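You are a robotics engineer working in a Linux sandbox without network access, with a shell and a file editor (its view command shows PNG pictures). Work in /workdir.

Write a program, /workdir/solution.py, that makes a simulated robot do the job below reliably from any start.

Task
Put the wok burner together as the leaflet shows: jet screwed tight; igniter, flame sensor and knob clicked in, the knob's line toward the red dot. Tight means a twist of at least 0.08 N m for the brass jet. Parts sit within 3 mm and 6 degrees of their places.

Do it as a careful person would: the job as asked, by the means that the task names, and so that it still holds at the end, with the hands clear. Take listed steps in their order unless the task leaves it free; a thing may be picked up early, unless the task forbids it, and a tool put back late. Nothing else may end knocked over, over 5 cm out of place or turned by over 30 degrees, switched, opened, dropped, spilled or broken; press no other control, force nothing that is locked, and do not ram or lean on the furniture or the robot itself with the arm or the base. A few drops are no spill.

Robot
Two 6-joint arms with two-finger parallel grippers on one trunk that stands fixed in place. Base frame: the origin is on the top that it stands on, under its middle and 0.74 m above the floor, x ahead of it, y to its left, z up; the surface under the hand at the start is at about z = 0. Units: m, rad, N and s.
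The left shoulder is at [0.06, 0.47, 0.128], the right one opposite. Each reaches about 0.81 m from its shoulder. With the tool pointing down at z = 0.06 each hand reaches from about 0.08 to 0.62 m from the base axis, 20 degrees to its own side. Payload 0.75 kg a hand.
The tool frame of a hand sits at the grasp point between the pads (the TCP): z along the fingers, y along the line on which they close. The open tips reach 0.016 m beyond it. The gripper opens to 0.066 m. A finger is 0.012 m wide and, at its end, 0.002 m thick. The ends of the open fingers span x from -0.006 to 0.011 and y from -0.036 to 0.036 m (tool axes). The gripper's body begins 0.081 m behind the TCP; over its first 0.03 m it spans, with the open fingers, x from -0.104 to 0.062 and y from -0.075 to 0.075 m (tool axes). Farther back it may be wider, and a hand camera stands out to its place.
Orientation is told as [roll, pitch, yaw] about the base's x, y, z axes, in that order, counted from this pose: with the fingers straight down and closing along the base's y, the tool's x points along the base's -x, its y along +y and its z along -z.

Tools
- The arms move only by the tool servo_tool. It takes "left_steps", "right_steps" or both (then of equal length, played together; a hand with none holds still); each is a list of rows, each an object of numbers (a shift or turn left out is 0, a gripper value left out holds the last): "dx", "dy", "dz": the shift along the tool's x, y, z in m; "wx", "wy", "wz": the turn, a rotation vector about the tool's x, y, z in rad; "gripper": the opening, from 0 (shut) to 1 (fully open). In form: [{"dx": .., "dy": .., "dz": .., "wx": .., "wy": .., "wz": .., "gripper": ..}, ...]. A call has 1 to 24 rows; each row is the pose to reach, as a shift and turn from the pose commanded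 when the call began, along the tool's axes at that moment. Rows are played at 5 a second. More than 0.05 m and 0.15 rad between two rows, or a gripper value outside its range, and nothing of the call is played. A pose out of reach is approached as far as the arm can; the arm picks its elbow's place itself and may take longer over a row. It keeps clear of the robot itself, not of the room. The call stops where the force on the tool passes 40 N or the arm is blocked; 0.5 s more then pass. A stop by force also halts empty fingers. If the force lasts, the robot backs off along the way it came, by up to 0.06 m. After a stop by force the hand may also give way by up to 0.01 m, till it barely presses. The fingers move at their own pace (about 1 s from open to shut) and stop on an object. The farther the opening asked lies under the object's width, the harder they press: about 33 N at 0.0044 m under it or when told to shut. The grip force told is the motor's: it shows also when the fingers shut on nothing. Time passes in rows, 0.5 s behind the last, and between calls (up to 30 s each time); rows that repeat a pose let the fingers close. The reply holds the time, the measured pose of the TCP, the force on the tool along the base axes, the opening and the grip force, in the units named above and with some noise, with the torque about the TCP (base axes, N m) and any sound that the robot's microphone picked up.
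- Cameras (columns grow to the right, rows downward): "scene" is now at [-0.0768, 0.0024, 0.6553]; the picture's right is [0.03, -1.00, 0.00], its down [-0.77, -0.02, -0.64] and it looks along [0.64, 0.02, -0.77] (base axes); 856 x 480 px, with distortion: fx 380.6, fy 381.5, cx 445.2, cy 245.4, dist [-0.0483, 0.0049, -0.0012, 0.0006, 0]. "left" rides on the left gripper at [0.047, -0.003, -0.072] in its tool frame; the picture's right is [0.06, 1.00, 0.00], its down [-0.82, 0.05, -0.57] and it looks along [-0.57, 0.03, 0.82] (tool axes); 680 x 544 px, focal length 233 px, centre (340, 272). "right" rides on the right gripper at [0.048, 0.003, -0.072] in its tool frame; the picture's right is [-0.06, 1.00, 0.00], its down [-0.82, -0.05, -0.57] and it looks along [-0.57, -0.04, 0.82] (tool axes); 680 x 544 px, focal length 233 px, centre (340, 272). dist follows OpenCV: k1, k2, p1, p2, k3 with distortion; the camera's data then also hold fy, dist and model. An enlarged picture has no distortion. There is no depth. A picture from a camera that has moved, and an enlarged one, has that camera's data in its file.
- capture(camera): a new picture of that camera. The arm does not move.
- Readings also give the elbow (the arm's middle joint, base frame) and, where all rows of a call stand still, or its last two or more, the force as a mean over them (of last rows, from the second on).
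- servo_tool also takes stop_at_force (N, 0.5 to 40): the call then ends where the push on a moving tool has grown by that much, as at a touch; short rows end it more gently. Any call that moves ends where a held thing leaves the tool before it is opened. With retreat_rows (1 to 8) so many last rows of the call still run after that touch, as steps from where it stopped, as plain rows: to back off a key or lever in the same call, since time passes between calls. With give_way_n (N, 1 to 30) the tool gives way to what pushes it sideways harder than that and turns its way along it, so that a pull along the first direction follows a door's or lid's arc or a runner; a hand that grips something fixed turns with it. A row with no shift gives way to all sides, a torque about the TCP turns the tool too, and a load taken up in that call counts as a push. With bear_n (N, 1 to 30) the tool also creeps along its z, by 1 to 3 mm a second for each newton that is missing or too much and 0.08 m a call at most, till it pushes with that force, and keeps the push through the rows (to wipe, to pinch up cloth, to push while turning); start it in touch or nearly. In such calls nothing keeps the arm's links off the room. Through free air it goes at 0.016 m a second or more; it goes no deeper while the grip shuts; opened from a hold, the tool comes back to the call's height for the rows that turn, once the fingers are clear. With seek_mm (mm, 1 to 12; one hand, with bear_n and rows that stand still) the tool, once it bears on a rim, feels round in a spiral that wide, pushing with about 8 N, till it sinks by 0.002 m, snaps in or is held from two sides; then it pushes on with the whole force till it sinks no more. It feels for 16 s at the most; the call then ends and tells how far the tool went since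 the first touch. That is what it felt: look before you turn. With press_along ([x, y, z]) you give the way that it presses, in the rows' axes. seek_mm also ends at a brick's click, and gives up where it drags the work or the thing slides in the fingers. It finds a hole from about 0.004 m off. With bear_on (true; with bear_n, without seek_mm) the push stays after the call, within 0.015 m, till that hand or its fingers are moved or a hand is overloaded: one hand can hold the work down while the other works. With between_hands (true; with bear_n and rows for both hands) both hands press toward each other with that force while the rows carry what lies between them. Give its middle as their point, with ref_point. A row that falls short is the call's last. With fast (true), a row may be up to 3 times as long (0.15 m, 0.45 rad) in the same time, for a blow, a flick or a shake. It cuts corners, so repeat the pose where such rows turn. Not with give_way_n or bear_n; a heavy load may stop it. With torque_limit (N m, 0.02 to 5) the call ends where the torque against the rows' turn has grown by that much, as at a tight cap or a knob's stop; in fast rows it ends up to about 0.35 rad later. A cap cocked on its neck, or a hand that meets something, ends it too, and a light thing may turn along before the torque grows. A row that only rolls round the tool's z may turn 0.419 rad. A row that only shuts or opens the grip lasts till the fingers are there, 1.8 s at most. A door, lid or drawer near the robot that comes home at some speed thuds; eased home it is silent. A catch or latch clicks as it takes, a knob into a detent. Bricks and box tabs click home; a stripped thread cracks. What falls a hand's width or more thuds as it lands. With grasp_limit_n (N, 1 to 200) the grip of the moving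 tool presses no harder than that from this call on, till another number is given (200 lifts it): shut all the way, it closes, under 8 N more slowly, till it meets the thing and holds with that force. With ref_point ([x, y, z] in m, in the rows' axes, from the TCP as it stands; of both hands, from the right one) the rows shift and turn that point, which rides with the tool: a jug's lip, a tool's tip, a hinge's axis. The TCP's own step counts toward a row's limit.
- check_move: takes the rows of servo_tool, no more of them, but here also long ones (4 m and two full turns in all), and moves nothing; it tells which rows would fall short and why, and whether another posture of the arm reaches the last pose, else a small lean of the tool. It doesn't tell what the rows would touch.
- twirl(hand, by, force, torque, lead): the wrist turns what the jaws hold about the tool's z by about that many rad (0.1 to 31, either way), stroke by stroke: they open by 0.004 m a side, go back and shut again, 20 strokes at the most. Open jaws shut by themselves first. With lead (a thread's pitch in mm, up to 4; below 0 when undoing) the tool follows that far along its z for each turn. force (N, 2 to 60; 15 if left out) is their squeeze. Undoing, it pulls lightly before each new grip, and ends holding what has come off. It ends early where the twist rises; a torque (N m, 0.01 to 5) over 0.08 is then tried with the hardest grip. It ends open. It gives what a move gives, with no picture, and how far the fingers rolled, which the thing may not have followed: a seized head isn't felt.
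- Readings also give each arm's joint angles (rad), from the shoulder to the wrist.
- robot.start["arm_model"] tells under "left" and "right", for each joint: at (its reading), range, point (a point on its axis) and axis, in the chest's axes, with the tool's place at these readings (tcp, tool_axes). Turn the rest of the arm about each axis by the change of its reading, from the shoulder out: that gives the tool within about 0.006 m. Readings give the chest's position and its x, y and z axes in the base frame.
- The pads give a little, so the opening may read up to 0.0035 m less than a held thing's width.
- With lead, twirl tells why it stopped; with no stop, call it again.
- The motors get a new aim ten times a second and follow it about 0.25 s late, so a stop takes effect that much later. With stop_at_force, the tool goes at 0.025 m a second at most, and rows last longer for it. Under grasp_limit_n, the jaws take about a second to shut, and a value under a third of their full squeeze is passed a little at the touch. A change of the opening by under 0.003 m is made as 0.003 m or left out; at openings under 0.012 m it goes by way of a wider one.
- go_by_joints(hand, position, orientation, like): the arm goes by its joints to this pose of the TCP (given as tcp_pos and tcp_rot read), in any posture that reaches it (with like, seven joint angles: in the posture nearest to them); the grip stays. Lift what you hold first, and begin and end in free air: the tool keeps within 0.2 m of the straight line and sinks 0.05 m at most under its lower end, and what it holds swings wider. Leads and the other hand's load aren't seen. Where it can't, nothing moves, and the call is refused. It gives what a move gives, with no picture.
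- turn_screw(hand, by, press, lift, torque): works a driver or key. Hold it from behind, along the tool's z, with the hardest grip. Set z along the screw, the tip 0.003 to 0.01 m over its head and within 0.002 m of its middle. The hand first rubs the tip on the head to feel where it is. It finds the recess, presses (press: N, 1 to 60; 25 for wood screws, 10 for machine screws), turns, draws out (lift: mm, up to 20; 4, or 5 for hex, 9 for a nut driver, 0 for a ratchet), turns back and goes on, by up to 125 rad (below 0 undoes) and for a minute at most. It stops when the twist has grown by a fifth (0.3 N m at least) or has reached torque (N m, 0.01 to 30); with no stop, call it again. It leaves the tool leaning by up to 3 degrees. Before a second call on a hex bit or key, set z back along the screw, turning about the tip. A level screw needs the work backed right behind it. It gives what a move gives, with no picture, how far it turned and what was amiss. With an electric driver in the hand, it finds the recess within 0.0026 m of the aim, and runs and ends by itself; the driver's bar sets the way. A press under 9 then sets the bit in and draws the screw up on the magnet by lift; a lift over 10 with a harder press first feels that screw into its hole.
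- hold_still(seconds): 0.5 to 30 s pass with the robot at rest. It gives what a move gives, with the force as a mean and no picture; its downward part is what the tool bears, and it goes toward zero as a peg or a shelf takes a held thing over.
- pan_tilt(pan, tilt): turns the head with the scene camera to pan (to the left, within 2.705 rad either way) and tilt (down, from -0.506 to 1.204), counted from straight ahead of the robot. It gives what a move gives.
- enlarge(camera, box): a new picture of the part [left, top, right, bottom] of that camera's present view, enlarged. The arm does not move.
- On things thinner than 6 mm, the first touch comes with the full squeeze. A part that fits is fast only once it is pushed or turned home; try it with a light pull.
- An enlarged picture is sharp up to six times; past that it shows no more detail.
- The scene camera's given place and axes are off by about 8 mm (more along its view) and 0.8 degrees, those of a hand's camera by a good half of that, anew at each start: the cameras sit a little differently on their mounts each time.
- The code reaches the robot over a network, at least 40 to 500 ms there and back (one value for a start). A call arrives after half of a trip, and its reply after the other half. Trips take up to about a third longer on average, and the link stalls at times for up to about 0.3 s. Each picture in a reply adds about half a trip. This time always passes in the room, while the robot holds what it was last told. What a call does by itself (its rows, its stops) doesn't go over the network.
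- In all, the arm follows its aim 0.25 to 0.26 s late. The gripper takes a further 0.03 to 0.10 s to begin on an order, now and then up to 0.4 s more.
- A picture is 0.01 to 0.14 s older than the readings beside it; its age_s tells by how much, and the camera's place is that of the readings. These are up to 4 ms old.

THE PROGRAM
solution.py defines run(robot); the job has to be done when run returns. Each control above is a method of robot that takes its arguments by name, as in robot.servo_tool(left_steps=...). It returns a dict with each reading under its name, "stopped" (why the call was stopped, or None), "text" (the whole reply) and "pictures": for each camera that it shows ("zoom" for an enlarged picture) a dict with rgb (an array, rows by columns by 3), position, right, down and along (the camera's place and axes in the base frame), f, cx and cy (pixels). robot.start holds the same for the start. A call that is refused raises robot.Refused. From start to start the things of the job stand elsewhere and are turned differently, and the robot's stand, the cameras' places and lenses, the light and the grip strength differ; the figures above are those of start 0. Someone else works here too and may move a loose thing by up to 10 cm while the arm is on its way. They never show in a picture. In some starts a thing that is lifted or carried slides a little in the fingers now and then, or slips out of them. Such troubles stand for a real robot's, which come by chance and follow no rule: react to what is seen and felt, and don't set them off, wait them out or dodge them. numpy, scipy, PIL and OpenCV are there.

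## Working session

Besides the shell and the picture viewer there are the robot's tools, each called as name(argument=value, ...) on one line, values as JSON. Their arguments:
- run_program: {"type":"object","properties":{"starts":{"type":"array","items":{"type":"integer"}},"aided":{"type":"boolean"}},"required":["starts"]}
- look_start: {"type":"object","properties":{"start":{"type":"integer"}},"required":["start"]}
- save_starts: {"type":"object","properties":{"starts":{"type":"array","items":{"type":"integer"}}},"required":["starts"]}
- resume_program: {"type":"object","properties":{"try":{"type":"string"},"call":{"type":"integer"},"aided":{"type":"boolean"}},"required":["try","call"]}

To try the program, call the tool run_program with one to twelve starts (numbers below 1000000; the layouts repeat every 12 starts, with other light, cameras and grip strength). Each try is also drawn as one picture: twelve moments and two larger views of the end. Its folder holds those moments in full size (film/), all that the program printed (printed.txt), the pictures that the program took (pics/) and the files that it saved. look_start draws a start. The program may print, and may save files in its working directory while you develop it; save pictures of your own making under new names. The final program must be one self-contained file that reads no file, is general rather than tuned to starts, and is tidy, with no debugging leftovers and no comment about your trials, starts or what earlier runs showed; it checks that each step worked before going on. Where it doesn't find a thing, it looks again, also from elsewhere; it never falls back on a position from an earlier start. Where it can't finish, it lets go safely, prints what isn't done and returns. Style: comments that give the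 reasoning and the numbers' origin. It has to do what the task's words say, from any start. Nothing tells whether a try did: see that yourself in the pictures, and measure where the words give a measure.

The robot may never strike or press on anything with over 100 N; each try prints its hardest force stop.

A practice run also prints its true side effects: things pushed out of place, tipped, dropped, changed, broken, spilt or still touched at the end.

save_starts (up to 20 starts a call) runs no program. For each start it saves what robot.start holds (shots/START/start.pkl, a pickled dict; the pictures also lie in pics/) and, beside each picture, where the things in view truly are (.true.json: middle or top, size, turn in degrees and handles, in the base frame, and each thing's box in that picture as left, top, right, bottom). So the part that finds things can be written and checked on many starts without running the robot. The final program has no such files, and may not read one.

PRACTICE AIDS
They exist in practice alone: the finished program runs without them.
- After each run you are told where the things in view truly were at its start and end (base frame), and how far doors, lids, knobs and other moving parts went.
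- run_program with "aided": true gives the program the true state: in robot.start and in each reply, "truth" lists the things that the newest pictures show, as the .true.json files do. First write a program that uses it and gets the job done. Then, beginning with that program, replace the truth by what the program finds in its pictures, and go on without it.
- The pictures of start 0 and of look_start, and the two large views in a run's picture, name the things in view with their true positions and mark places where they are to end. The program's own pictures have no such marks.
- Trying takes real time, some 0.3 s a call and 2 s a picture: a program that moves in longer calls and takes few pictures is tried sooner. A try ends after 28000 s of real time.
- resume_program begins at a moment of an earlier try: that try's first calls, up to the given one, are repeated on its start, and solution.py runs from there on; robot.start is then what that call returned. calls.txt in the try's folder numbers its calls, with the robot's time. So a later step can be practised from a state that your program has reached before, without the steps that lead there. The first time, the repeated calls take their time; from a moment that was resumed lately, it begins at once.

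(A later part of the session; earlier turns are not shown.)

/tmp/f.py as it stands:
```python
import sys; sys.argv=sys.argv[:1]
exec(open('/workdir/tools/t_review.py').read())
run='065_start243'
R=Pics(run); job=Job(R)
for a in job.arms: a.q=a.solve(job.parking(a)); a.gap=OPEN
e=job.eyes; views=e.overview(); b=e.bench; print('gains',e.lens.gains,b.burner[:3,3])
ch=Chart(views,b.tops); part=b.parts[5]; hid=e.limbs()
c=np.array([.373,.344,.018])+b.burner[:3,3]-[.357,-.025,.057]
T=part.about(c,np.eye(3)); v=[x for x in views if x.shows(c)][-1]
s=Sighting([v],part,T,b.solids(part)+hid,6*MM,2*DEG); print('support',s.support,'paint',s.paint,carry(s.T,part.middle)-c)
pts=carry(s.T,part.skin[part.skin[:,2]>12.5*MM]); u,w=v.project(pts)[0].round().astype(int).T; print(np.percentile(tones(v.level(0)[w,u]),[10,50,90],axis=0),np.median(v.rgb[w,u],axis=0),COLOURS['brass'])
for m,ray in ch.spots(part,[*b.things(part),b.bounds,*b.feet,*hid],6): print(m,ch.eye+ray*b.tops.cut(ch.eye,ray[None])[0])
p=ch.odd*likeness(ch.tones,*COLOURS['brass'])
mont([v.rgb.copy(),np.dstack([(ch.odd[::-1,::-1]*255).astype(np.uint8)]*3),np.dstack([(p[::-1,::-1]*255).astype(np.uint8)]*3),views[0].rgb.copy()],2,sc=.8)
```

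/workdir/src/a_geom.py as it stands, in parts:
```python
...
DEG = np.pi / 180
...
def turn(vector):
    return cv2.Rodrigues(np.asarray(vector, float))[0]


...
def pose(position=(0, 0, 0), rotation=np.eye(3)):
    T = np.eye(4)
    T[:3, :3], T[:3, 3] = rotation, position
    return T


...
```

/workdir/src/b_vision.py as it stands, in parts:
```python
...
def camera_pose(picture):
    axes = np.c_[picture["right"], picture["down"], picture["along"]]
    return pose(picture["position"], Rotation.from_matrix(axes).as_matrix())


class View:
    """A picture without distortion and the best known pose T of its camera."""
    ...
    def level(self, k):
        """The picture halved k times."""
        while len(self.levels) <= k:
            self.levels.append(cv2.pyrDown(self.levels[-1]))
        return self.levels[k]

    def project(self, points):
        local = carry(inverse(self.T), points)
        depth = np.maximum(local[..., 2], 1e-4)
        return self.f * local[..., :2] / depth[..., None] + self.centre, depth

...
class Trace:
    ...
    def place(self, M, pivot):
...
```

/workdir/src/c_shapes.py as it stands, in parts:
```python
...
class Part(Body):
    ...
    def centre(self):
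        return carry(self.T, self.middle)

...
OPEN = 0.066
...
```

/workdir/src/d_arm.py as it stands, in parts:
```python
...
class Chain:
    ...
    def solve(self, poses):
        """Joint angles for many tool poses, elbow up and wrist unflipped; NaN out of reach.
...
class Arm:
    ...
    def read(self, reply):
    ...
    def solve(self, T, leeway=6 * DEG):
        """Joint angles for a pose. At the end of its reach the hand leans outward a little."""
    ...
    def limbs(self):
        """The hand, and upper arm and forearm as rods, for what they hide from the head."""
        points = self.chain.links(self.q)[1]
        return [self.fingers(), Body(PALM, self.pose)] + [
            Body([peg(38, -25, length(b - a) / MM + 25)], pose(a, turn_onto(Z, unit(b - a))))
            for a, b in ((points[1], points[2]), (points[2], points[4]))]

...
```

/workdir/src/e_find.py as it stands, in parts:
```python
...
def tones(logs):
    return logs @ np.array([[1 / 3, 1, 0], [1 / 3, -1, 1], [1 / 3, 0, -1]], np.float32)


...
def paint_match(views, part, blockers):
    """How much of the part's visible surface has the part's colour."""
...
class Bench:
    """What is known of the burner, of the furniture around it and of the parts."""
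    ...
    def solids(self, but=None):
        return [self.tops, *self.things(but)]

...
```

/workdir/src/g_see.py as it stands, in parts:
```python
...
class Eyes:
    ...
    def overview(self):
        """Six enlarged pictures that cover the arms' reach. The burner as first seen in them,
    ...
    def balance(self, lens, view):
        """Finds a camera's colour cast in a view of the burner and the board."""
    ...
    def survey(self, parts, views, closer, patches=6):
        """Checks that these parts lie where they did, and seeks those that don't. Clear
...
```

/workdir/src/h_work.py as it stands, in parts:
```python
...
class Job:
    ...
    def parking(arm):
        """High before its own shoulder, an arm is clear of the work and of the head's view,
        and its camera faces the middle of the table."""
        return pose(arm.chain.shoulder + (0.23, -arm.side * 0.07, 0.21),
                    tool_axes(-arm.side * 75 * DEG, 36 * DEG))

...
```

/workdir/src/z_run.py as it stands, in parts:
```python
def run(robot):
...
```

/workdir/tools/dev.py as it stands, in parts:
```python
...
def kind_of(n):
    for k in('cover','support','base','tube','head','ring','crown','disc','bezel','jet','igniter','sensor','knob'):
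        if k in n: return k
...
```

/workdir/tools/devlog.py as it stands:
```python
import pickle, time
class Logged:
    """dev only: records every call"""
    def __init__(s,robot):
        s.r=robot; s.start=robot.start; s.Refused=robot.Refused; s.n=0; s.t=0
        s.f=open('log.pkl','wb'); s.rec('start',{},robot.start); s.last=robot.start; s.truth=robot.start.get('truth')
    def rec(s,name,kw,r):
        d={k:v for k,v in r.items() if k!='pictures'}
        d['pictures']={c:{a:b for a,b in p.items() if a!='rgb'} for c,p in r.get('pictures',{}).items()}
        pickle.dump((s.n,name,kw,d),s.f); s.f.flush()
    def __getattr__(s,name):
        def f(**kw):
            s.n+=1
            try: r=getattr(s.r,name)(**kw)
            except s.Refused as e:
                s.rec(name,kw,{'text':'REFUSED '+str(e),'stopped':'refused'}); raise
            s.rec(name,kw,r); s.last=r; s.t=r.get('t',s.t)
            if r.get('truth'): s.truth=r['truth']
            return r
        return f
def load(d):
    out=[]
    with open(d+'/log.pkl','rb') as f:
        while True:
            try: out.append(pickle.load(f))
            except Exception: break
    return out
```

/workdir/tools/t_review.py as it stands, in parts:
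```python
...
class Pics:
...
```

```bash
cd /workdir && cat src/h_work.py src/z_run.py src/_head.txt
```

```text
# ----------------------------------------------------------------------------- the job

STROKE = 2.6        # the wrist turns this far to both sides of its middle, rad
TIGHT = 0.08        # N m, from the task


class Job:
    def __init__(self, robot):
        self.robot, self.arms = robot, [Arm(robot, name) for name in ("left", "right")]
        self.eyes, self.bench, self.planner = Eyes(robot, self.arms), None, None

    # -- getting about

    @staticmethod
    def parking(arm):
        """High before its own shoulder, an arm is clear of the work and of the head's view,
        and its camera faces the middle of the table."""
        return pose(arm.chain.shoulder + (0.23, -arm.side * 0.07, 0.21),
                    tool_axes(-arm.side * 75 * DEG, 36 * DEG))

    def park(self, arm):
        if not arm.parked:
            # It has to get away, however tight the way. Open fingers free the camera's view.
            arm.follow(self.planner.route(arm, self.parking(arm), arm.gap, -99), OPEN, -3)
            arm.parked = True

    def stand_back(self):
        for arm in self.arms:
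            with contextlib.suppress(Trouble):
                self.park(arm)

    def travel(self, arm, T, gap=None):
        """One arm works at a time, so they cannot meet."""
        for other in self.arms:
            if other is not arm:
                self.park(other)
        arm.parked = False
        arm.follow(self.planner.route(arm, T, gap or arm.gap), gap)

    def prepare(self):
        for arm in self.arms:
            arm.jump(arm.solve(self.parking(arm)))
            arm.parked = True
        self.look_around()
        self.planner = Planner(self.bench, self.arms, self.eyes.head[:3, 3])
        for arm in self.arms:
            self.calibrate(arm)

    def calibrate(self, arm):
        """Looks at the burner from postures that differ in every joint, the first ones high
        enough for an arm that is some 30 mm from where it reads."""
        found = 0
        for k, (spot, yaw, lean) in enumerate((
                ((-0.03, 0.06, 0.13), -45, 23), ((-0.04, 0.24, 0.13), -75, 54),
                ((-0.2, 0.14, 0.08), -20, 25), ((-0.09, 0.08, 0.07), 20, 0),
                ((-0.09, 0.08, 0.07), -80, 0))):
            H = pose(self.bench.burner[:3, 3] + np.multiply(spot, (1, arm.side, 1)),
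                     tool_axes(arm.side * yaw * DEG, lean * DEG))
            self.travel(arm, H)
            arm.step(arm.q + (-1) ** k * 2 * RUN_UP * [1, 1, -1, 1, 1, 1])      # shows the friction
            view = arm.view()
            if k == 0:
                self.eyes.find_fingers(arm, [view, arm.lens.frame])
                view.T = arm.pose @ arm.eye
                self.eyes.balance(arm.lens, view)
            found += self.eyes.find_hand(arm, [view])
        if found < 3:
            raise Trouble(f"the {arm.name} camera does not show the burner")

    def look_around(self, patches=6):
        """Someone may have moved things since the last look."""
        for arm in self.arms:
            self.park(arm)
        views = self.eyes.overview()
        self.bench = self.eyes.bench
        self.eyes.survey([part for part in self.bench.parts if part.seat is None], views,
                         self.eyes.head_view, patches)

    def peer_at(self, points, part):
        arm, H = self.planner.lookout(points, part)
        self.travel(arm, H, OPEN)
        return arm

    def seek(self, part):
        """Looks with the head, then with the hands behind what hides things from it. A guess
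        gets a close look from a safe height before a hand goes near it."""
        table = [(x, side * y, BOARD) for x, y in ((150, 330), (0, 60), (-170, 250), (0, 480))
                 for side in (-1, 1)]
        if part.T is not None and not part.sure:
            part.T = shifted(part.T, -self.bench.drop(part, part.T) * Z)
        for tried, spot in enumerate([None] * 4 + table + [None] * 2):
            try:
                if spot is None:
                    self.look_around(6 + 3 * tried)
                else:
                    middle = carry(self.bench.burner, np.array(spot) * MM + 0.08 * Z)
                    arm = self.peer_at(around(middle, MM), part)
                    self.eyes.survey([part], [arm.view()], arm.view)
                if part.T is not None and not part.sure:
                    arm = self.peer_at(carry(part.T, sample(part.skin, 30)), part)
                    self.eyes.inspect(arm, part, 4 * MM)
                    if self.bench.on_burner(part.centre):
                        self.eyes.measure(arm, part, MM, 2 * DEG)
                if part.T is not None:
                    return
            except Trouble as trouble:
                print(f"{trouble}; looking on")
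                if not part.sure:
                    self.eyes.refute(part)
                self.recover()
        raise Lost(f"the {part.name} is nowhere to be seen")

    # -- handling a part

    def take(self, part, seat, shunned):
        """Picks the part up, and tells where it is to go next."""
        for arm in self.arms:
            # How near its foot the robot lets a hand go depends on the present opening.
            if arm.foot.distance(part.centre[None], 0.1)[0] < 0.1:
                arm.jaws(grips(part)[0].width + max(ROOMS))
        for _ in range(3):
            leg = self.planner.leg(part, seat, shunned)
            arm, G, part.T = leg.arm, leg.pinch.G, leg.start
            shunned.append(part.T @ G)
            self.travel(arm, part.T @ G @ pose(-BACK * Z), leg.grip.gaps[0])
            self.eyes.inspect(arm, part, 3.5 * MM)
            shift, angle = misfit(part, part.T, leg.start)
            if shift < 8 * MM and angle < 8 * DEG:
                break
            shunned.pop()
        else:
            raise Trouble(f"the {part.name} seems to lie differently at each look")
        arm.move(part.T @ G @ pose(-18 * MM * Z))
        if arm.touches:
            raise Trouble(f"the {arm.name} hand meets something on its way to the {part.name}")
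        before = part.T
        self.eyes.inspect(arm, part, 1.2 * MM)
        shift, angle = misfit(part, part.T, before)
        if shift > 6 * MM or angle > 12 * DEG:
            raise Trouble(f"the {part.name} lies differently from close by")
        H = part.T @ G
        arm.move(H)
        within = np.array([1, 1, 0]) * (0.6 * MM + (arm.gap - leg.pinch.width) / 8) + 1.2 * MM * Z
        if length((arm.pose - H)[:3, 3] / within) > 1 and not arm.touches:
            arm.approach(H, -12 * MM * H[:3, 2], within, 2)
        if length((arm.pose - H)[:3, 3]) > 4.5 * MM:
            raise Trouble(f"the {arm.name} fingers do not get around the {part.name}")
        arm.jaws(0)
        if not leg.grip.width - 5 * MM < arm.gap < leg.pinch.width + 2.5 * MM:
            raise Trouble(f"the fingers shut to {arm.gap / MM:.0f} mm on the {part.name}")
        # Shutting centres the part between the fingers; along them it stays as it lay.
        G = leg.grip.G @ inverse(H) @ arm.pose
        G[:3, 3] -= G[:3, 1] * (G[:3, 1] @ (G - leg.grip.G)[:3, 3])
        arm.part, arm.grip = part, leg.grip._replace(G=G)
        return leg

    def bring(self, part, seat, shunned):
        """Carries the part one leg of its way. If it won't go there, it is put back."""
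        leg = self.take(part, seat, shunned)
        if self.bench.covers(part, part.skin):
            return self.nudge(part, seat, leg)
        origin = self.bench.place_of(part)
        leg.arm.feel(shifted(leg.arm.pose, (self.bench.rim(part, part.T) + ABOVE) * Z), 8 * MM)
        for _ in range(3):
            try:
                self.put(part, leg)
                shunned.pop()
                return
            except Trouble as trouble:
                if leg.arm.part is None:
                    raise
                print(f"{trouble}; trying again")
        self.put(part, leg._replace(goal=origin, grip=leg.grip._replace(gaps=leg.grip.gaps[::-1])))

    def nudge(self, part, seat, leg):
        """A part that has been jolted under later ones can only be turned or slid back."""
        goal = Place(seat.body, inverse(seat.body.T) @ matched(part, seat.T, part.T))
        arm, leg = leg.arm, leg._replace(goal=goal)
        self.eyes.measure(arm, part, 1.5 * MM, 3 * DEG)
        if misfit(part, part.T, seat.T)[0] < 2 * MM:
            arm.feel(self.hand_over(leg, 0))
        else:
            self.insert(part, leg)
        self.let_go(arm, leg.grip.gaps[0])
        self.eyes.measure(arm, part, MM, 2 * DEG)

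    def uncover(self, part, points):
        """Sets aside the later parts that lie over these points of a part."""
        for other in self.bench.covers(part, points):
            self.uncover(other, other.skin)
            other.seat = None
            self.install(other, self.planner.spare_place(other))

    @staticmethod
    def hand_over(leg, height):
        """The hand's pose that has the part, as it sits in the fingers now, above its goal."""
        arm, goal = leg.arm, leg.goal.T
        if not arm.part.folds:
            R = (goal @ leg.grip.G @ inverse(arm.grip.G))[:3, :3]
            goal = pose(goal[:3, 3], turn_onto(R[:, 2], goal[:3, 2]) @ R)
        # At the end of its reach the hand has to lean, which must not move the part's foot.
        H = shifted(goal @ arm.grip.G, height * Z)
        return shifted(H, ((H - arm.pose_at(arm.solve(H))) @ inverse(arm.grip.G))[:3, 3])

    def overlap(self, part, leg):
        """How far short of its goal the part stops because the hand touches down first."""
        hand = carry(self.hand_over(leg, part.fall), hand_cloud(round(leg.arm.gap / MM)))
        return max(-distances([self.bench.tops, *self.bench.obstacles(part)], hand).min(), 0)

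    def put(self, part, leg):
        arm = leg.arm
        rim = self.bench.rim(part, leg.goal.T)
        self.travel(arm, self.hand_over(leg, rim + ABOVE))
        taken_askew = leg.pinch.width != leg.grip.width
        self.eyes.measure(arm, part, 1.5 * MM, (12 if taken_askew else 3) * DEG)
        if self.overlap(part, leg) > 3 * MM:
            raise Trouble(f"the {part.name} has shifted too far in the fingers")
        arm.clicked = False
        if rim:
            self.insert(part, leg)
        else:
            arm.move(self.hand_over(leg, 4 * MM))
            arm.feel(self.hand_over(leg, -0.5 * MM))
        self.let_go(arm, leg.grip.gaps[1])
        part.fast = arm.clicked and part.fastening == "click"
        self.eyes.measure(arm, part, MM, 2 * DEG)

    def is_in(self, part, seat, slack):
        """Whether the part is in its seat, or at most slack above it. The bounds are two
        thirds of the task's 3 mm and 6 degrees; the rest is for the cameras' error."""
        if seat.body is self.bench.stands:      # set aside, it only has to be out of the way
            return not self.bench.on_burner(part.centre)
        proud = np.clip((part.T - seat.T)[2, 3], 0, slack)
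        shift, angle = misfit(part, part.T, shifted(seat.T, proud * Z))
        return shift < 2 * MM and angle < 4 * DEG

    def check(self, arm, part, seat):
        self.eyes.measure(arm, part, MM, 2 * DEG)
        if not self.is_in(part, seat, 0):
            raise Trouble(f"the {part.name} does not sit right")

    def insert(self, part, leg):
        """Lines the part up just over its seat and lowers it. The lead-ins forgive less than
        1 mm. After a miss the aim spirals out, starting opposite to where the hand strayed."""
        arm, aside = leg.arm, 0 * Z
        for attempt in range(5):
            for _ in range(3):
                arm.approach(shifted(self.hand_over(leg, part.depth + 3 * MM), aside), 5 * MM * Z,
                             (0.5 * MM, 0.5 * MM, 2 * MM))
                self.eyes.measure(arm, part, 0.7 * MM, 1.5 * DEG)
                if length((part.T - leg.goal.T)[:2, 3] - aside[:2]) < 0.8 * MM and (
                        misfit(part, part.T, leg.goal.T)[1] < 2 * DEG):
                    break
            arm.feel(shifted(self.hand_over(leg, -3 * MM), aside), 3 * MM)
            miss = (arm.pose @ inverse(arm.grip.G) - leg.goal.T)[:3, 3]
            if miss[2] < max(part.slack, 1.5 * MM + min(self.overlap(part, leg), 2.5 * MM)):
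                return
            way = bearing(aside) + 2.4 if attempt else bearing(-miss)      # the golden angle
            aside = heading(way) * (attempt + 1) ** 0.5 * 0.65 * MM
            arm.feel(self.hand_over(leg, part.depth + 7 * MM), 4 * MM)
            self.eyes.measure(arm, part, MM, 3 * DEG)
            if self.overlap(part, leg) > 3 * MM:
                break
        raise Trouble(f"the {part.name} does not go in")

    def let_go(self, arm, gap):
        arm.part_with()
        arm.jaws(gap)
        self.back_off(arm, -BACK * arm.pose[:3, 2])

    @staticmethod
    def back_off(arm, way):
        for share in (1, 0.6, 0.3):
            goal = shifted(arm.pose, share * way)
            if arm.reaches([goal]):
                arm.move(goal)
                return

    # -- fastening

    def stand_over(self, part, seat, height, gap):
        """Brings the nearer arm over a part, the fingertips at that height over the seat and
        the fingers as nearly straight down as its reach allows. Gives the arm, and the pose
        with the tips at the seat."""
        def hand(lean):
            return pose(seat.T[:3, 3], tool_axes(bearing(seat.T[:3, 3] - arm.chain.shoulder), lean))

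        arm = min(self.arms, key=lambda arm: length(seat.T[:3, 3] - arm.chain.shoulder))
        lean = next((lean for lean in np.arange(30) * DEG
                     if arm.reaches([shifted(hand(lean), (height + 8 * MM) * Z)])), 0)
        self.travel(arm, shifted(hand(lean), height * Z), gap)
        self.eyes.measure(arm, part, MM, 2 * DEG)
        return arm, hand(lean)

    def screw(self, part, seat):
        """Turns the jet in with the wrist alone. A full grip slips on it at 0.12 to 0.25 N m,
        which is over the twist that is asked for and spares the thread."""
        arm, H = self.stand_over(part, seat, 28 * MM, 30 * MM)
        H = H @ pose(-carry(inverse(arm.pose), arm.roll_axis()))
        arm.approach(shifted(H, 6 * MM * Z), 5 * MM * Z, (0.6 * MM, 0.6 * MM, MM))
        start = arm.rolled(arm.q, -STROKE)
        for _ in range(10):
            arm.step(start)
            arm.jaws(0, 30)
            # The reading scatters by 0.03 N m. A stop soon after a fresh grip is no chance.
            tight = arm.roll(STROKE, TIGHT + 0.03) and abs(arm.q - start)[5] < 1.2
            arm.jaws(30 * MM)
            if tight:
                break
        arm.step(arm.rolled(start, 0))
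        self.back_off(arm, 30 * MM * Z)
        self.check(arm, part, seat)
        if not tight or (part.T - seat.T)[2, 3] > 0.8 * MM:
            raise Trouble(f"the {part.name} is not tight")

    def press(self, part, seat):
        """Presses with the fingertips, as the part would slide in a grip. They stand on the
        knob's top, or on a pin's shoulder to both sides of its electrode."""
        top = part.coat[:, 2].max()
        arm, H = self.stand_over(part, seat, top + 25 * MM, 5.5 * MM)
        arm.approach(shifted(H, (top + 16 * MM) * Z), 5 * MM * Z, (0.6 * MM, 0.6 * MM, 2 * MM))
        arm.clicked, hard = False, False
        arm.feel(shifted(H, (top + MM) * Z))
        try:
            for force in range(6, 40, 4):
                if not arm.clicked:
                    arm.push(-force * Z)
        except Stopped:
            hard = force > 20       # at the robot's limit of 40 N, friction included
        arm.push(0 * Z)
        self.back_off(arm, 30 * MM * Z)
        self.check(arm, part, seat)
        # Without a click it has to be down already: a loose pin stands 1.2 mm proud.
        if not (arm.clicked or (hard and (part.T - seat.T)[2, 3] < 0.6 * MM)):
            raise Trouble(f"the {part.name} does not click")

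    def recover(self):
        """Frees the hands. What is still held is lowered onto whatever lies under it."""
        for arm in self.arms:
            if arm.part:
                drop = self.bench.drop(arm.part, arm.pose @ inverse(arm.grip.G))
                with contextlib.suppress(Trouble):
                    arm.feel(shifted(arm.pose, -drop * Z), 5 * MM)
            with contextlib.suppress(Trouble):
                if arm.part:
                    self.let_go(arm, arm.grip.gaps[1])
                elif not arm.parked:
                    arm.jaws(arm.gap + 5 * MM)
                    self.back_off(arm, -20 * MM * arm.pose[:3, 2])

    def install(self, part, seat):
        """Works on the part till it is seen in its seat and, if it has a fastening, is fast."""
        shunned = []
        for attempt in range(12):
            try:
                if attempt == 0 or not part.sure:
                    self.seek(part)
                if not self.is_in(part, seat, part.slack):
                    self.bring(part, seat, shunned)
                    continue
                if part.fastening and not part.fast:
                    {"thread": self.screw, "click": self.press}[part.fastening](part, seat)
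                part.fast = True
                return
            except Trouble as trouble:
                print(f"{trouble}; trying again")
                self.recover()
                part.sure = part.sure and self.is_in(part, seat, part.slack)
        raise Lost(f"the {part.name} is still not in its seat")

    def assemble(self):
        """Goes through the leaflet. Most parts just rest on each other, so after each step the
        earlier ones are looked at again. Of parts that are alike, one that resists waits till
        the others are out of its way."""
        rounds = collections.Counter()
        while left := [part for part in self.bench.parts if part.seat is None]:
            part = min((part for part in left if part.name == left[0].name), key=rounds.__getitem__)
            rounds[part] += 1
            if rounds[part] > 3:
                raise Lost(f"the {part.name} could not be fitted")
            try:
                self.uncover(part, part.flanks)
                seat = self.bench.free(part, part.seats)[0]
                self.install(part, seat)
                part.seat = seat
            except Lost as loss:
                print(f"{loss}; coming back to it")
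                self.eyes.refuted.clear()
            self.stand_back()
            self.eyes.review()

    def work(self):
        self.prepare()
        self.assemble()

    def retire(self):
        """Leaves the hands empty and clear of the work."""
        if self.planner:
            self.recover()
            self.stand_back()


def run(robot):
    job = Job(robot)
    try:
        job.work()
        print("The wok burner is put together.")
    except Exception as reason:     # whatever the cause, no hand may be left holding or pressing
        job.retire()
        parts = job.bench.parts if job.bench else kit()
        print(f"Stopped: {reason}. Not done: "
              + ", ".join(part.name for part in parts if part.seat is None))
"""Puts the wok burner together as its leaflet shows.

The arms' readings are off by several mm and degrees, while the parts fit to about half a mm.
So all is done by sight. Models of the burner, the parts and the fingers are fitted to the edges
in the pictures; that finds the parts, corrects the arms' models and checks each step. A planner
picks the hand, the grip and, where one grip won't do, a place to set the part down in between.
"""
```

```bash
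cd /workdir && cat tools/cast2.py; cat tools/revpics.py; grep -n "def level" -A14 src/b_vision.py; ls shots | tr '\n' ' '; ls runs/065_start243; cat runs/065_start243/printed.txt | head -30
```

```text
exec(open('/workdir/tools/dev.py').read())
out={}
for d in sorted(glob.glob('/workdir/shots/*'),key=lambda d:int(d.split('/')[-1])):
    n=int(d.split('/')[-1]); th=sum((json.load(open(f))['things'] for f in glob.glob(d+'/pics/*.true.json')),[])
    base=next((t for t in th if kind_of(t['name'])=='base'),None)
    if not base: continue
    R=type('R',(),{})(); R.start=pickle.load(open(d+'/start.pkl','rb')); job=Job(R)
    T=pose(np.r_[base['centre'][:2],base['foot_top_z'][0]+.045],turn((base['yaw']+90)*DEG*Z))@place(12.5,0,0); tops=Body([BASE,*TOPS],T); row=[]
    for c in ('scene','left','right'):
        p=R.start['pictures'][c]; v=View(p,camera_pose(p)); px=np.mgrid[0:v.size[0]:8,0:v.size[1]:8].reshape(2,-1).T; rays=v.rays(px)
        dep=tops.cut(v.eye,rays); h=((v.eye[2]+rays[:,2]*dep-T[2,3])/MM).round(); free=np.isinf(first_cut(job.eyes.limbs(),v.eye+35*MM*rays,rays))
        for lev in (BOARD,0):
            u,w=px[(h==lev)&free].T; row.append(np.r_[tones(np.log(np.median(v.rgb[w,u],0)+30)),len(u)] if len(u)>30 else np.full(4,np.nan))
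    out[n]=np.array(row)
A=np.array(list(out.values())); print(np.nanmedian(A,0)); print(np.nanstd(A,0))
for n,r in out.items():
    dev=r[::2,:3]-np.nanmedian(A,0)[::2,:3]
    if (abs(dev)>[.28,.12,.12]).any(): print(n,*r[:,:3])
exec(open('/workdir/tools/dev.py').read())
def scene_pics(run):
    fs=sorted(glob.glob(f'/workdir/runs/{run}/pics/*_zoom.json'),key=lambda f:int(os.path.basename(f).split('_')[0]))
    return [(f[:-5]+'.png',j) for f in fs if (j:=json.load(open(f)))['position'][2]>.6]
if __name__=='__main__':
  for run in sys.argv[1:]:
    print(run,[(os.path.basename(f)[:-9],round(j['f'])) for f,j in scene_pics(run) if 1300<j['f']<1700 and abs(j['cx']-428)<400][:200])
29:    def level(self, k):
30-        """The picture halved k times."""
31-        while len(self.levels) <= k:
32-            self.levels.append(cv2.pyrDown(self.levels[-1]))
33-        return self.levels[k]
34-
35-    def project(self, points):
36-        local = carry(inverse(self.T), points)
37-        depth = np.maximum(local[..., 2], 1e-4)
38-        return self.f * local[..., :2] / depth[..., None] + self.centre, depth
39-
40-    def rays(self, pixels):
41-        flat = (np.atleast_2d(pixels) - self.centre) / self.f
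42-        return unit(np.c_[flat, np.ones(len(flat))]) @ self.T[:3, :3].T
43-
0 1 10 11 12 1200 1201 1202 1203 1204 1205 1206 1207 1208 1209 1210 1211 1212 1213 1214 1215 1216 1217 1218 1219 1220 1221 1222 1223 1224 1225 1226 1227 1228 1229 1230 1231 1232 1233 1234 1238 1242 1246 1250 1262 13 2 220 23 235 2411 2423 2435 2447 2459 2471 2483 2495 25 2507 2519 2531 2543 2555 2567 2579 2591 2603 2615 2627 2639 3 35 4 5 6 7 8 9 999983 calls.txt
film
film.png
pics
printed.txt
solution.py
the flame ring is nowhere to be seen; coming back to it
the flame ring is nowhere to be seen; coming back to it
the flame ring is nowhere to be seen; coming back to it
Stopped: the flame ring could not be fitted. Not done: flame ring, cover ring, crown, centre disc, pan support, pan support, pan support, pan support, bezel, knob
```

```bash
cd /workdir && sed -n 1,100p src/b_vision.py; cat tools/dev.py; sed -n 1,140p src/c_shapes.py | grep -n "brass\|copper\|\"grey\"\|\"white\"\|\"green\"\|\"black\"" ; grep -n "brass\|copper\|\"grey\"\|\"white\"\|\"green\"\|\"black\"" src/c_shapes.py
```

```text
# ----------------------------------------------------------------------------- pictures

DIRECTIONS = 8      # edge directions that are told apart in the coarse search
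EDGE = 0.045        # slope of the log colour per pixel at which an edge counts half


def camera_pose(picture):
    axes = np.c_[picture["right"], picture["down"], picture["along"]]
    return pose(picture["position"], Rotation.from_matrix(axes).as_matrix())


class View:
    """A picture without distortion and the best known pose T of its camera."""

    def __init__(self, picture, T):
        self.rgb, self.f, self.T = np.asarray(picture["rgb"]), picture["f"], T
        # The cameras count from the corner of the first pixel, arrays from its middle.
        self.centre = np.array([picture["cx"], picture["cy"]]) - 0.5
        self.size = np.array(self.rgb.shape[1::-1])
        # In logarithms an edge is as strong in the shade as in the light; the added
        # constant keeps the grain of black areas down.
        self.levels = [np.log(cv2.GaussianBlur(self.rgb.astype(np.float32), (0, 0), 0.8) + 30)]
        self.responses = {}

    @property
    def eye(self):
        return self.T[:3, 3]

    def level(self, k):
        """The picture halved k times."""
        while len(self.levels) <= k:
            self.levels.append(cv2.pyrDown(self.levels[-1]))
        return self.levels[k]

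    def project(self, points):
        local = carry(inverse(self.T), points)
        depth = np.maximum(local[..., 2], 1e-4)
        return self.f * local[..., :2] / depth[..., None] + self.centre, depth

    def rays(self, pixels):
        flat = (np.atleast_2d(pixels) - self.centre) / self.f
        return unit(np.c_[flat, np.ones(len(flat))]) @ self.T[:3, :3].T

    def shows(self, points, margin=3):
        pixels, depth = self.project(points)
        return (depth > 0.02) & ((pixels > margin) & (pixels < self.size - 1 - margin)).all(-1)

    def response(self, k):
        """For each direction a map from 0 to 1: is there an edge with that normal close by?"""
        if k not in self.responses:
            gx, gy = (cv2.Sobel(self.level(k), -1, *d, scale=1 / 8) for d in ((1, 0), (0, 1)))
            xx, yy, xy = (gx * gx).sum(2), (gy * gy).sum(2), (gx * gy).sum(2)
            maps = []
            for angle in np.arange(DIRECTIONS) * 2 * np.pi / DIRECTIONS:
                match = (float(np.cos(angle)) * (xx - yy) + float(np.sin(angle)) * 2 * xy)
                match = (match / (xx + yy + EDGE ** 2)).clip(0) ** 2
                match[[0, -1]], match[:, [0, -1]] = 0, 0
                maps.append(match)
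            self.responses[k] = np.array(maps)
        return self.responses[k]


class Lens:
    """Takes whole or enlarged pictures with one camera; gains take out its colour cast."""

    def __init__(self, robot, name):
        self.robot, self.name, self.gains = robot, name, np.ones(3)
        self.frame = View(robot.start["pictures"][name], None)

    def shoot(self, T, points=None):
        """With points: enlarged till they just fit, as seen from camera pose T, by six at most."""
        if points is None:
            picture = self.robot.capture(camera=self.name)["pictures"][self.name]
        else:
            self.frame.T, size = T, self.frame.size
            pixels = self.frame.project(points)[0].clip(0, size)
            half = size * np.clip((np.ptp(pixels, axis=0) / size).max(), 1 / 6, 1) / 2
            middle = ((pixels.min(0) + pixels.max(0)) / 2).clip(half, size - half)
            area = np.r_[middle - half, middle + half].round().astype(int).tolist()
            picture = self.robot.enlarge(camera=self.name, box=area)["pictures"]["zoom"]
        return dict(picture, rgb=(picture["rgb"] * self.gains).clip(0, 255).astype(np.uint8))


class Trace:
    """The edges of some bodies as one view should show them, and how they move in it
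    when the bodies move by a twist about the pivot."""

    def __init__(self, view, bodies, blockers, pivot):
        self.view = view
        parts = [body.edges(view.eye) for body in bodies]
        points, tangents, outward = (np.vstack(column) for column in zip(*parts))
        keep = np.flatnonzero(view.shows(points))
        for body in list(bodies) + list(blockers):
            rays = unit(view.eye - points[keep])
            # Started a little off the surface, or an edge would hide itself.
            starts = points[keep] + 0.3 * MM * rays + 0.05 * MM * outward[keep]
            # The last 35 mm before a hand's camera are its own housing.
            free = np.linalg.norm(view.eye - starts, axis=1) - 35 * MM
            keep = keep[body.cut(starts, rays) > free]
        self.points, self.tangents, self.outward = points[keep], tangents[keep], outward[keep]
import sys, json, glob, os, pickle
os.environ.setdefault("OPENBLAS_NUM_THREADS","1")
sys.path.insert(0,'/workdir/tools')
for _f in sorted(glob.glob('/workdir/src/[a-y]_*.py')):
    exec(compile(open(_f).read(),_f,'exec'))
from PIL import Image
from devlog import load
np.set_printoptions(precision=2,suppress=True,linewidth=160)
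R0=np.diag([-1.,1,-1])
def pic(path):
    d=json.load(open(path[:-4]+'.json')); d['rgb']=np.array(Image.open(path).convert('RGB')); return d
def rawview(path):
    p=pic(path); v=View(p,camera_pose(p)); v.T0=v.T.copy(); v.name=path; return v
def draw(view,bodies,blockers=(),img=None,color=(0,255,0),sc=1):
    if img is None: img=cv2.resize(view.rgb,None,fx=sc,fy=sc,interpolation=cv2.INTER_CUBIC)
    t=Trace(view,bodies,blockers,np.zeros(3))
    for u,v in (t.pixels+.5)*sc-.5:
        cv2.circle(img,(int(round(u*8)),int(round(v*8))),7,color,-1,cv2.LINE_AA,3)
    return img
def mont(ims,cols,out='/tmp/a.png',sc=1,labels=None):
    ims=[cv2.resize(i,None,fx=sc,fy=sc,interpolation=cv2.INTER_AREA) for i in ims]
    h=max(i.shape[0] for i in ims); w=max(i.shape[1] for i in ims)
    W=np.zeros((h*((len(ims)+cols-1)//cols),w*cols,3),np.uint8)
    for k,i in enumerate(ims):
        if labels: cv2.putText(i,str(labels[k]),(3,13),0,0.45,(255,255,0),1,cv2.LINE_AA)
        W[k//cols*h:k//cols*h+i.shape[0],k%cols*w:k%cols*w+i.shape[1]]=i
    Image.fromarray(W).save(out)
def tcp(r,h): return pose(r[h+'_tcp_pos'],Rotation.from_euler('xyz',r[h+'_tcp_rot']).as_matrix()@R0)
def onplane(v,px,z):
    r=v.rays(np.array(px,float)); return v.eye+r*((z-v.eye[2])/r[:,2])[:,None]
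def tw(t): return np.r_[t[:3]/MM,t[3:]/DEG]
def kind_of(n):
    for k in('cover','support','base','tube','head','ring','crown','disc','bezel','jet','igniter','sensor','knob'):
        if k in n: return k
def crop(views,c,bodies,blockers=(),r=.035,n=230,color=(0,255,0)):
    v=min(views,key=lambda v:abs(v.project(c)[0]/v.size-.5).max()); px,dep=v.project(c); s=n/(2*r*v.f/dep)
    A=np.array([[s,0,n/2-s*px[0]],[0,s,n/2-s*px[1]]]); im=cv2.warpAffine(v.rgb,A,(n,n),flags=cv2.INTER_CUBIC)
    if bodies:
        for u,w in Trace(v,bodies,blockers,c).pixels@A[:,:2].T+A[:,2]:
            if abs(u)<1e4 and abs(w)<1e4: cv2.circle(im,(int(u*8),int(w*8)),5,color,-1,cv2.LINE_AA,3)
    return im
112:        super().__init__("pan support", "black", 0.17, solids, SLOTS, 17.5, holds, folds=1,
129:        Part("jet", "brass", 0.03,
134:        Part("igniter", "white", 0.01, pin, [place(0, PIN_Y, 1.1)], 12.7, pin_holds,
136:        Part("flame sensor", "copper", 0.02, pin, [place(0, -PIN_Y, 1.1)], 12.7, pin_holds,
138:        Part("mixing tube", "grey", 0.1, [ring(21.1, 26, 26, 1)], [place(0, 0, 0)], 7,
140:        Part("burner head", "grey", 0.25,
112:        super().__init__("pan support", "black", 0.17, solids, SLOTS, 17.5, holds, folds=1,
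129:        Part("jet", "brass", 0.03,
134:        Part("igniter", "white", 0.01, pin, [place(0, PIN_Y, 1.1)], 12.7, pin_holds,
136:        Part("flame sensor", "copper", 0.02, pin, [place(0, -PIN_Y, 1.1)], 12.7, pin_holds,
138:        Part("mixing tube", "grey", 0.1, [ring(21.1, 26, 26, 1)], [place(0, 0, 0)], 7,
140:        Part("burner head", "grey", 0.25,
150:        Part("flame ring", "brass", 0.45, [ring(43, 56, 13, 1)], [place(0, 0, 32)], 0.5,
152:        Part("cover ring", "black", 0.3,
156:        Part("crown", "brass", 0.1, [ring(15.3, 21, 18, 1)], [place(0, 0, 32)], 10.5,
159:        Part("centre disc", "black", 0.1,
164:        Part("bezel", "green", 0.01, [ring(8.4, 23, 5, 0.7)], [place(SPINDLE_X, 0, 0)], 19,
166:        Part("knob", "black", 0.02,
```

```bash
cd /workdir && cat > tools/cast3.py <<'EOF'
exec(open('/workdir/tools/dev.py').read())
out=collections.defaultdict(list)
for d in sorted(glob.glob('/workdir/shots/*'),key=lambda d:int(d.split('/')[-1])):
    n=int(d.split('/')[-1]); TH={f.split('_')[-1].split('.')[0]:json.load(open(f))['things'] for f in glob.glob(d+'/pics/*.true.json')}
    base=next((t for t in sum(TH.values(),[]) if kind_of(t['name'])=='base'),None)
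    if not base or not os.path.exists(d+'/start.pkl'): continue
    R=type('R',(),{})(); R.start=pickle.load(open(d+'/start.pkl','rb')); job=Job(R)
    T=pose(np.r_[base['centre'][:2],base['foot_top_z'][0]+.045],turn((base['yaw']+90)*DEG*Z))@place(12.5,0,0)
    job.eyes.bench=Bench(T,[a.foot for a in job.arms])
    for c in TH:
        p=R.start['pictures'][c]; v=View(p,camera_pose(p)); L=type('L',(),{})(); job.eyes.balance(L,v)
        v=View(dict(p,rgb=(p['rgb']*L.gains).clip(0,255).astype(np.uint8)),None); t=tones(v.level(0))
        for th in TH[c]:
            k=kind_of(th['name'])
            if k in('ring','crown','bezel') and 'box' in th:
                l,tp,r,b=np.int32(th['box']).clip(0); x=t[tp:b,l:r].reshape(-1,3)
                if len(x)<150: continue
                key=-x[:,1] if k=='bezel' else x[:,2]
                out[k].append((n,c,np.median(x[key>np.percentile(key,80)],0),L.gains))
for k,rows in out.items():
    A=np.array([r[2] for r in rows]); print(k,len(A),*np.percentile(A,[0,5,25,50,75,95,100],axis=0),sep='\n  ')
    for r in sorted(rows,key=lambda r:r[2][1] if k=='bezel' else -r[2][2])[:6]: print('   ',*r)
EOF
python3 -c "
import json,glob
print(json.load(open(glob.glob('/workdir/shots/3/pics/*scene*.true.json')[0]))['things'][2])"; time python3 tools/cast3.py; python3 /tmp/f.py
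```

```text
{'name': 'large brass flame ring', 'centre': [0.373, 0.344, 0.009], 'size': [0.112, 0.112, 0.013], 'yaw': -2.0, 'tilt': 0, 'foot_top_z': [0.003, 0.016], 'box': [263, 179, 319, 225]}
ring
  180
  [4.16 0.12 0.07]
  [4.21 0.23 0.45]
  [4.35 0.27 0.58]
  [4.42 0.29 0.64]
  [4.49 0.32 0.7 ]
  [4.58 0.37 0.81]
  [4.84 0.44 0.91]
    2423 left [4.51 0.34 0.91] [0.94 1.02 1.04]
    2423 scene [4.48 0.31 0.9 ] [0.99 1.02 0.99]
    6 left [4.48 0.3  0.88] [0.97 1.   1.03]
    2447 left [4.34 0.27 0.87] [1. 1. 1.]
    1221 right [4.25 0.38 0.86] [0.99 1.01 1.  ]
    1215 scene [4.35 0.26 0.85] [0.93 0.97 1.1 ]
crown
  215
  [4.03 0.06 0.23]
  [4.15 0.16 0.38]
  [4.26 0.21 0.45]
  [4.38 0.29 0.52]
  [4.79 0.37 0.59]
  [5.08 0.45 0.72]
  [5.34 0.52 0.9 ]
    13 left [4.31 0.46 0.9 ] [1.02 1.   0.98]
    1216 right [4.39 0.38 0.89] [0.94 0.97 1.09]
    1209 right [4.69 0.43 0.85] [1.01 0.93 1.06]
    2447 left [4.21 0.44 0.82] [1. 1. 1.]
    220 right [4.29 0.37 0.8 ] [1.03 0.98 1.  ]
    2447 right [5.08 0.21 0.79] [1.04 0.99 0.96]
bezel
  169
  [ 4.73 -0.64 -0.29]
  [ 4.9  -0.57 -0.18]
  [ 5.   -0.47 -0.1 ]
  [ 5.09 -0.4  -0.05]
  [ 5.17 -0.33  0.01]
  [ 5.3  -0.25  0.09]
  [ 5.51 -0.13  0.15]
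    1242 left [ 5.01 -0.64  0.08] [0.97 1.01 1.02]
    2507 scene [ 5.18 -0.62 -0.12] [1.07 1.   0.93]
    2615 left [ 4.91 -0.61  0.06] [1.06 0.97 0.97]
    1202 scene [ 5.01 -0.61 -0.14] [0.98 1.04 0.98]
    1222 scene [ 5.05 -0.6  -0.22] [0.9  0.95 1.14]
    2435 scene [ 4.97 -0.6  -0.17] [1.06 1.02 0.92]
gains [0.97 0.99 1.04] [ 0.36 -0.02  0.06]
support 0.8617093232024782 paint 0.12456184532983443 [ 0.  0. -0.]
[[4.32 0.27 0.57]
 [4.39 0.28 1.04]
 [4.6  0.32 1.1 ]] [107.  73.   6.] ((4.55, 0.22, 0.6), (0.45, 0.2, 0.2))
0.12394581848873594 [0.38 0.36 0.02]
0.06373288301077523 [ 0.54 -0.4   0.02]
0.04285499775807964 [ 0.54 -0.5   0.  ]
0.041468205145234825 [ 0.16 -0.31  0.  ]
0.04045888145827412 [ 0.51 -0.46  0.  ]
0.03894003830764628 [ 0.16 -0.22  0.  ]
real	0m9.259s
user	0m7.930s
sys	0m0.299s
```

```bash
cd /workdir && sed -n 30,75p src/c_shapes.py && cat tools/ed.py && grep -n "likeness\|tones(" -r src
```

```text
SLOT_ANGLES = np.array([135, 45, -45, -135]) * DEG
RACK_YS = (-190, -250, -310, -370)
SLOTS = [place(SLOT_R, 0, 0, angle) for angle in SLOT_ANGLES]
RACKS = [place(SLOT_R, y, BOARD) for y in RACK_YS]
# The red dot, the collar and stud in the middle, the spindle, two sockets and four slots.
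FITTINGS = [
    peg(3.8, 0, 0.1, (DOT_X, 0)),
    Turned([(15.8, 0), (20.8, 0), (20.8, 5.1), (19.3, 6.6), (15.8, 6.6)]),
    Turned([(0, 0), (7.9, 0), (7.9, 3.7), (2.9, 3.7), (2.9, 11), (1.9, 12), (0, 12)]),
    Turned([(0, 0), (8.1, 0), (8.1, 4.2), (7, 5.2), (2.9, 5.2), (2.9, 17.6), (1.7, 18.8),
            (0, 18.8)], (SPINDLE_X, 0)),
    *(Turned([(3, 0), (8, 0), (8, 13.7), (3.9, 13.7), (3, 12.6)], (0, y)) for y in (PIN_Y, -PIN_Y)),
    *(wall for angle in SLOT_ANGLES for wall in slot(0, (0, 17.3), angle))]
# The burner's base; the board under it and the table.
BASE = box((-150, 125), (-125, 125), (BOARD, 0))
TOPS = [Block([(x, side * y, z) for x, y in ((-183, 426), (-179, 430), (152, 430), (156, 426))
               for side in (1, -1) for z in (TABLE, BOARD)]),
        box((-600, 400), (-620, 620), (-100, TABLE))]
# On the board: the supports' racks, two holders and the bezel's rails.
STANDS = [*(wall for y in RACK_YS for wall in slot(y, (BOARD, BOARD + 13.8), wider=0.35)),
          *(peg(9, BOARD, BOARD + 14, (-132, y)) for y in (-250, -310)),
          *(box((-67, -17), (y - 3, y + 3), (BOARD, BOARD + 8)) for y in (-363, -387))]
# Out of bounds: wherever the leaflet may lean behind the base, and all beyond the table's edges.
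BOUNDS = [Block([(x, y, z) for y in (-290, 290)
                 for x, z in ((172, TABLE), (400, TABLE), (400, 220), (305, 220))]),
          box((400, 500), (-660, 660), (TABLE, 270)),
          *(box((-200, 500), (side * 660, side * 760), (TABLE, 270)) for side in (1, -1))]


class Part(Body):
    """A loose part. Its frame has the origin in the middle of its foot.

    mass: in kg, from its size and metal. seats: where it belongs, in the burner's frame.
    depth: how far it is led into its seat; fall: how far it then slides on by itself.
    holds: where fingers can take it, each (middle, width, ways, bites), with the hand's yaws
    in degrees and how far the tips may reach past that middle. marks: what shows its turn,
    which repeats folds times (0: it is round). rests: the tilts at which it lies still.
    """

    def __init__(self, name, colour, mass, solids, seats, depth, holds, marks=(), folds=0,
                 rests=(0, 180), reversible=False, fastening=None, fall=0):
        super().__init__(list(solids) + list(marks))
        self.name, self.colour, self.seats, self.holds = name, colour, seats, holds
        self.depth, self.folds, self.rests = depth * MM, folds, np.array(rests) * DEG
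        self.reversible, self.fastening = reversible, fastening
        self.mass, self.fall, self.is_pin = mass, fall * MM, 0 not in rests
def sub(f,a,b,n=1):
    f=f if '/' in f or '.' in f else __import__('glob').glob('/workdir/src/%s_*.py'%f)[0]
    s=open(f).read(); assert a in s,(f,a); open(f,'w').write(s.replace(a,b) if n==0 else s.replace(a,b,n))
def between(f,a,b,new):
    f=f if '/' in f or '.' in f else __import__('glob').glob('/workdir/src/%s_*.py'%f)[0]
    s=open(f).read(); i=s.index(a); j=s.index(b,i) if b else len(s); open(f,'w').write(s[:i]+new+s[j:])
src/e_find.py:24:def tones(logs):
src/e_find.py:33:def likeness(values, middle, width):
src/e_find.py:46:        found += list(likeness(tones(view.level(0)[v, u]), *COLOURS[part.colour]))
src/e_find.py:70:            self.tones[shown] = tones(flat[shown])
src/e_find.py:96:            weights = area * (likeness(self.tones, ground, (0.2, 0.04, 0.07)) + 1e-3)
src/e_find.py:100:        return likeness(self.tones, ground, (0.25, 0.05, 0.08))
src/e_find.py:104:        patches = self.odd * likeness(self.tones, *COLOURS[part.colour])
src/e_find.py:232:    paint, tried = likeness(tones(view.level(1)), *COLOURS[part.colour]).astype(np.float32), []
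src/g_see.py:69:            red = likeness(tones(view.level(0)), *COLOURS["red"])
```

```bash
cd /workdir && sed -n 75,95p src/c_shapes.py && cat > tools/t_paint.py <<'EOF'
import sys; runs_=sys.argv[1:]; sys.argv=sys.argv[:1]
exec(open('/workdir/tools/t_review.py').read())
cv2.setNumThreads(1)
def one(run):
    R=Pics(run); job=Job(R)
    for a in job.arms: a.q=a.solve(job.parking(a)); a.gap=OPEN
    e=job.eyes; views=e.overview(); b=e.bench
    e.survey(b.parts,views,lambda pts:min(views,key=lambda v:abs(v.project(np.mean(pts,0))[0]/v.size-.5).max()))
    return run[-3:]+' '+' '.join('%s:%s'%(p.name.split()[-1][:3],'--' if p.T is None else '%.2f%s(%.2f,%.2f)'%(paint_match(views,p,b.solids(p)+e.limbs()),'' if p.sure else '?',*p.centre[:2])) for p in b.parts if not isinstance(p,Support))
for r in [os.path.basename(d) for a in runs_ for d in sorted(glob.glob('/workdir/runs/'+a))]: print(one(r),flush=True)
EOF
nproc; time python3 tools/t_paint.py '065_*' > /tmp/p0.txt; cat /tmp/p0.txt
```

```text
        self.mass, self.fall, self.is_pin = mass, fall * MM, 0 not in rests
        # How proud it may stand till it is fastened; on its seat's rim it would be higher.
        self.slack = max(depth - 6, 5) * MM * bool(fastening)
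        self.marks = Body(marks, spacing=MM) if marks else None
        self.skin = self.surface(4 * MM)
        self.coat = self.skin[np.hypot(*self.skin[:, :2].T) > 4 * MM]   # but for bare steel pins
        (x, y, _), width, *_ = holds[0]     # the fingers come down over its flanks
        self.flanks = np.array([(x, y + side * (width / 2 + 3), 0) for side in (1, -1)]) * MM
        self.middle = (self.skin.min(0) + self.skin.max(0)) / 2
        self.radius = np.linalg.norm(self.skin - self.middle, axis=1).max()
        self.spacing = float(np.clip(self.radius / 20, 0.8 * MM, 2 * MM))
        self.outline = Body(solids, spacing=2 * self.spacing)
        self.sure = False       # whether T was seen clearly, or is a guess
        self.seat, self.fast = None, False      # the seat that it has been seen in; fastened?

    @property
    def centre(self):
        return carry(self.T, self.middle)

    def about(self, centre, R):
        return pose(centre - R @ self.middle, R)
2
240 jet:0.56(0.21,-0.18) ign:0.58?(0.25,-0.15) sen:0.29?(0.19,-0.39) tub:0.50(0.28,0.26) hea:0.67(0.43,0.26) rin:0.78(0.43,0.43) rin:0.62(0.26,0.43) cro:0.40(0.31,-0.15) dis:0.58(0.31,-0.24) bez:0.72(0.31,-0.33) kno:0.40(0.14,-0.27)
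241 jet:0.58(0.16,-0.09) ign:0.53?(0.33,-0.44) sen:0.47?(0.18,-0.32) tub:0.58(0.16,0.21) hea:0.72(0.42,0.20) rin:0.33(0.37,0.38) rin:0.54(0.22,0.34) cro:0.32(0.34,-0.20) dis:0.42(0.38,-0.30) bez:0.46(0.35,-0.39) kno:0.53(0.27,-0.46)
242 jet:0.58(0.16,-0.12) ign:0.49?(0.17,-0.12) sen:0.50?(0.18,-0.33) tub:0.47(0.27,0.31) hea:0.56(0.43,0.32) rin:0.73(0.49,0.48) rin:0.59(0.27,0.47) cro:0.32(0.33,-0.10) dis:0.42(0.35,-0.18) bez:0.50(0.34,-0.28) kno:0.22(0.21,-0.26)
243 jet:0.69(0.17,-0.26) ign:0.76?(0.20,-0.21) sen:0.42?(0.31,-0.41) tub:0.37(0.13,0.19) hea:0.69(0.39,0.20) rin:0.13(0.38,0.35) rin:0.54(0.17,0.31) cro:0.43(0.53,-0.43) dis:0.25(0.38,-0.33) bez:0.39(0.35,-0.39) kno:0.13(0.28,-0.32)
244 jet:0.50(0.27,-0.22) ign:0.60?(0.21,-0.15) sen:0.43?(0.19,-0.26) tub:0.52(0.25,0.30) hea:0.58(0.47,0.22) rin:0.60(0.59,0.39) rin:0.54(0.35,0.42) cro:0.43(0.31,-0.43) dis:0.51(0.32,-0.27) bez:0.70(0.31,-0.36) kno:0.31(0.15,-0.36)
245 jet:0.70(0.18,-0.05) ign:0.72?(0.16,-0.13) sen:0.55?(0.18,-0.37) tub:0.51(0.23,0.26) hea:0.65(0.50,0.27) rin:0.71(0.45,0.47) rin:0.62(0.24,0.40) cro:0.46(0.33,-0.13) dis:0.50(0.34,-0.24) bez:0.67(0.33,-0.31) kno:0.36(0.14,-0.31)
246 jet:0.63(0.17,0.01) ign:0.54?(0.27,-0.18) sen:0.38?(0.17,-0.23) tub:0.65(0.13,0.23) hea:0.69(0.33,0.32) rin:0.66(0.50,0.48) rin:0.43(0.30,0.53) cro:0.30(0.32,-0.10) dis:0.64(0.37,-0.17) bez:0.82(0.33,-0.28) kno:0.59(0.15,-0.32)
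247 jet:0.61?(0.16,-0.11) ign:0.61?(0.29,-0.22) sen:0.48?(0.19,-0.27) tub:0.68(0.18,0.28) hea:0.69(0.46,0.27) rin:0.77(0.48,0.46) rin:0.54(0.30,0.43) cro:0.28(0.37,-0.36) dis:0.53(0.31,-0.16) bez:0.81(0.31,-0.31) kno:0.38(0.15,-0.21)
248 jet:0.47(0.23,-0.18) ign:0.66?(0.22,-0.12) sen:0.53?(0.16,-0.22) tub:0.54(0.15,0.23) hea:0.71(0.47,0.28) rin:0.80(0.54,0.46) rin:0.56(0.32,0.40) cro:0.28(0.34,-0.14) dis:0.53(0.53,-0.38) bez:0.43(0.34,-0.31) kno:0.35(0.18,-0.35)
249 jet:0.52(0.25,-0.23) ign:0.63?(0.19,-0.20) sen:0.52?(0.21,-0.40) tub:0.60(0.25,0.16) hea:0.74(0.44,0.20) rin:0.72(0.51,0.39) rin:0.62(0.22,0.39) cro:0.53(0.61,-0.36) dis:0.43(0.42,-0.28) bez:0.38(0.40,-0.39) kno:0.21(0.29,-0.45)
250 jet:0.66(0.16,-0.10) ign:0.72?(0.18,-0.19) sen:0.62?(0.21,-0.37) tub:0.58(0.22,0.25) hea:0.69(0.44,0.29) rin:0.71(0.49,0.46) rin:0.56(0.33,0.48) cro:0.45(0.33,-0.12) dis:0.57(0.37,-0.21) bez:0.71(0.33,-0.30) kno:0.48(0.17,-0.32)
251 jet:0.58(0.20,-0.31) ign:0.57?(0.21,-0.23) sen:0.45?(0.15,-0.37) tub:0.48(0.27,0.14) hea:0.73(0.39,0.19) rin:0.70(0.42,0.34) rin:0.59(0.26,0.36) cro:0.32(0.32,-0.23) dis:0.71?(0.55,-0.43) bez:0.67(0.34,-0.41) kno:0.29(0.23,-0.47)
real	3m56.551s
user	3m53.455s
sys	0m0.711s
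```

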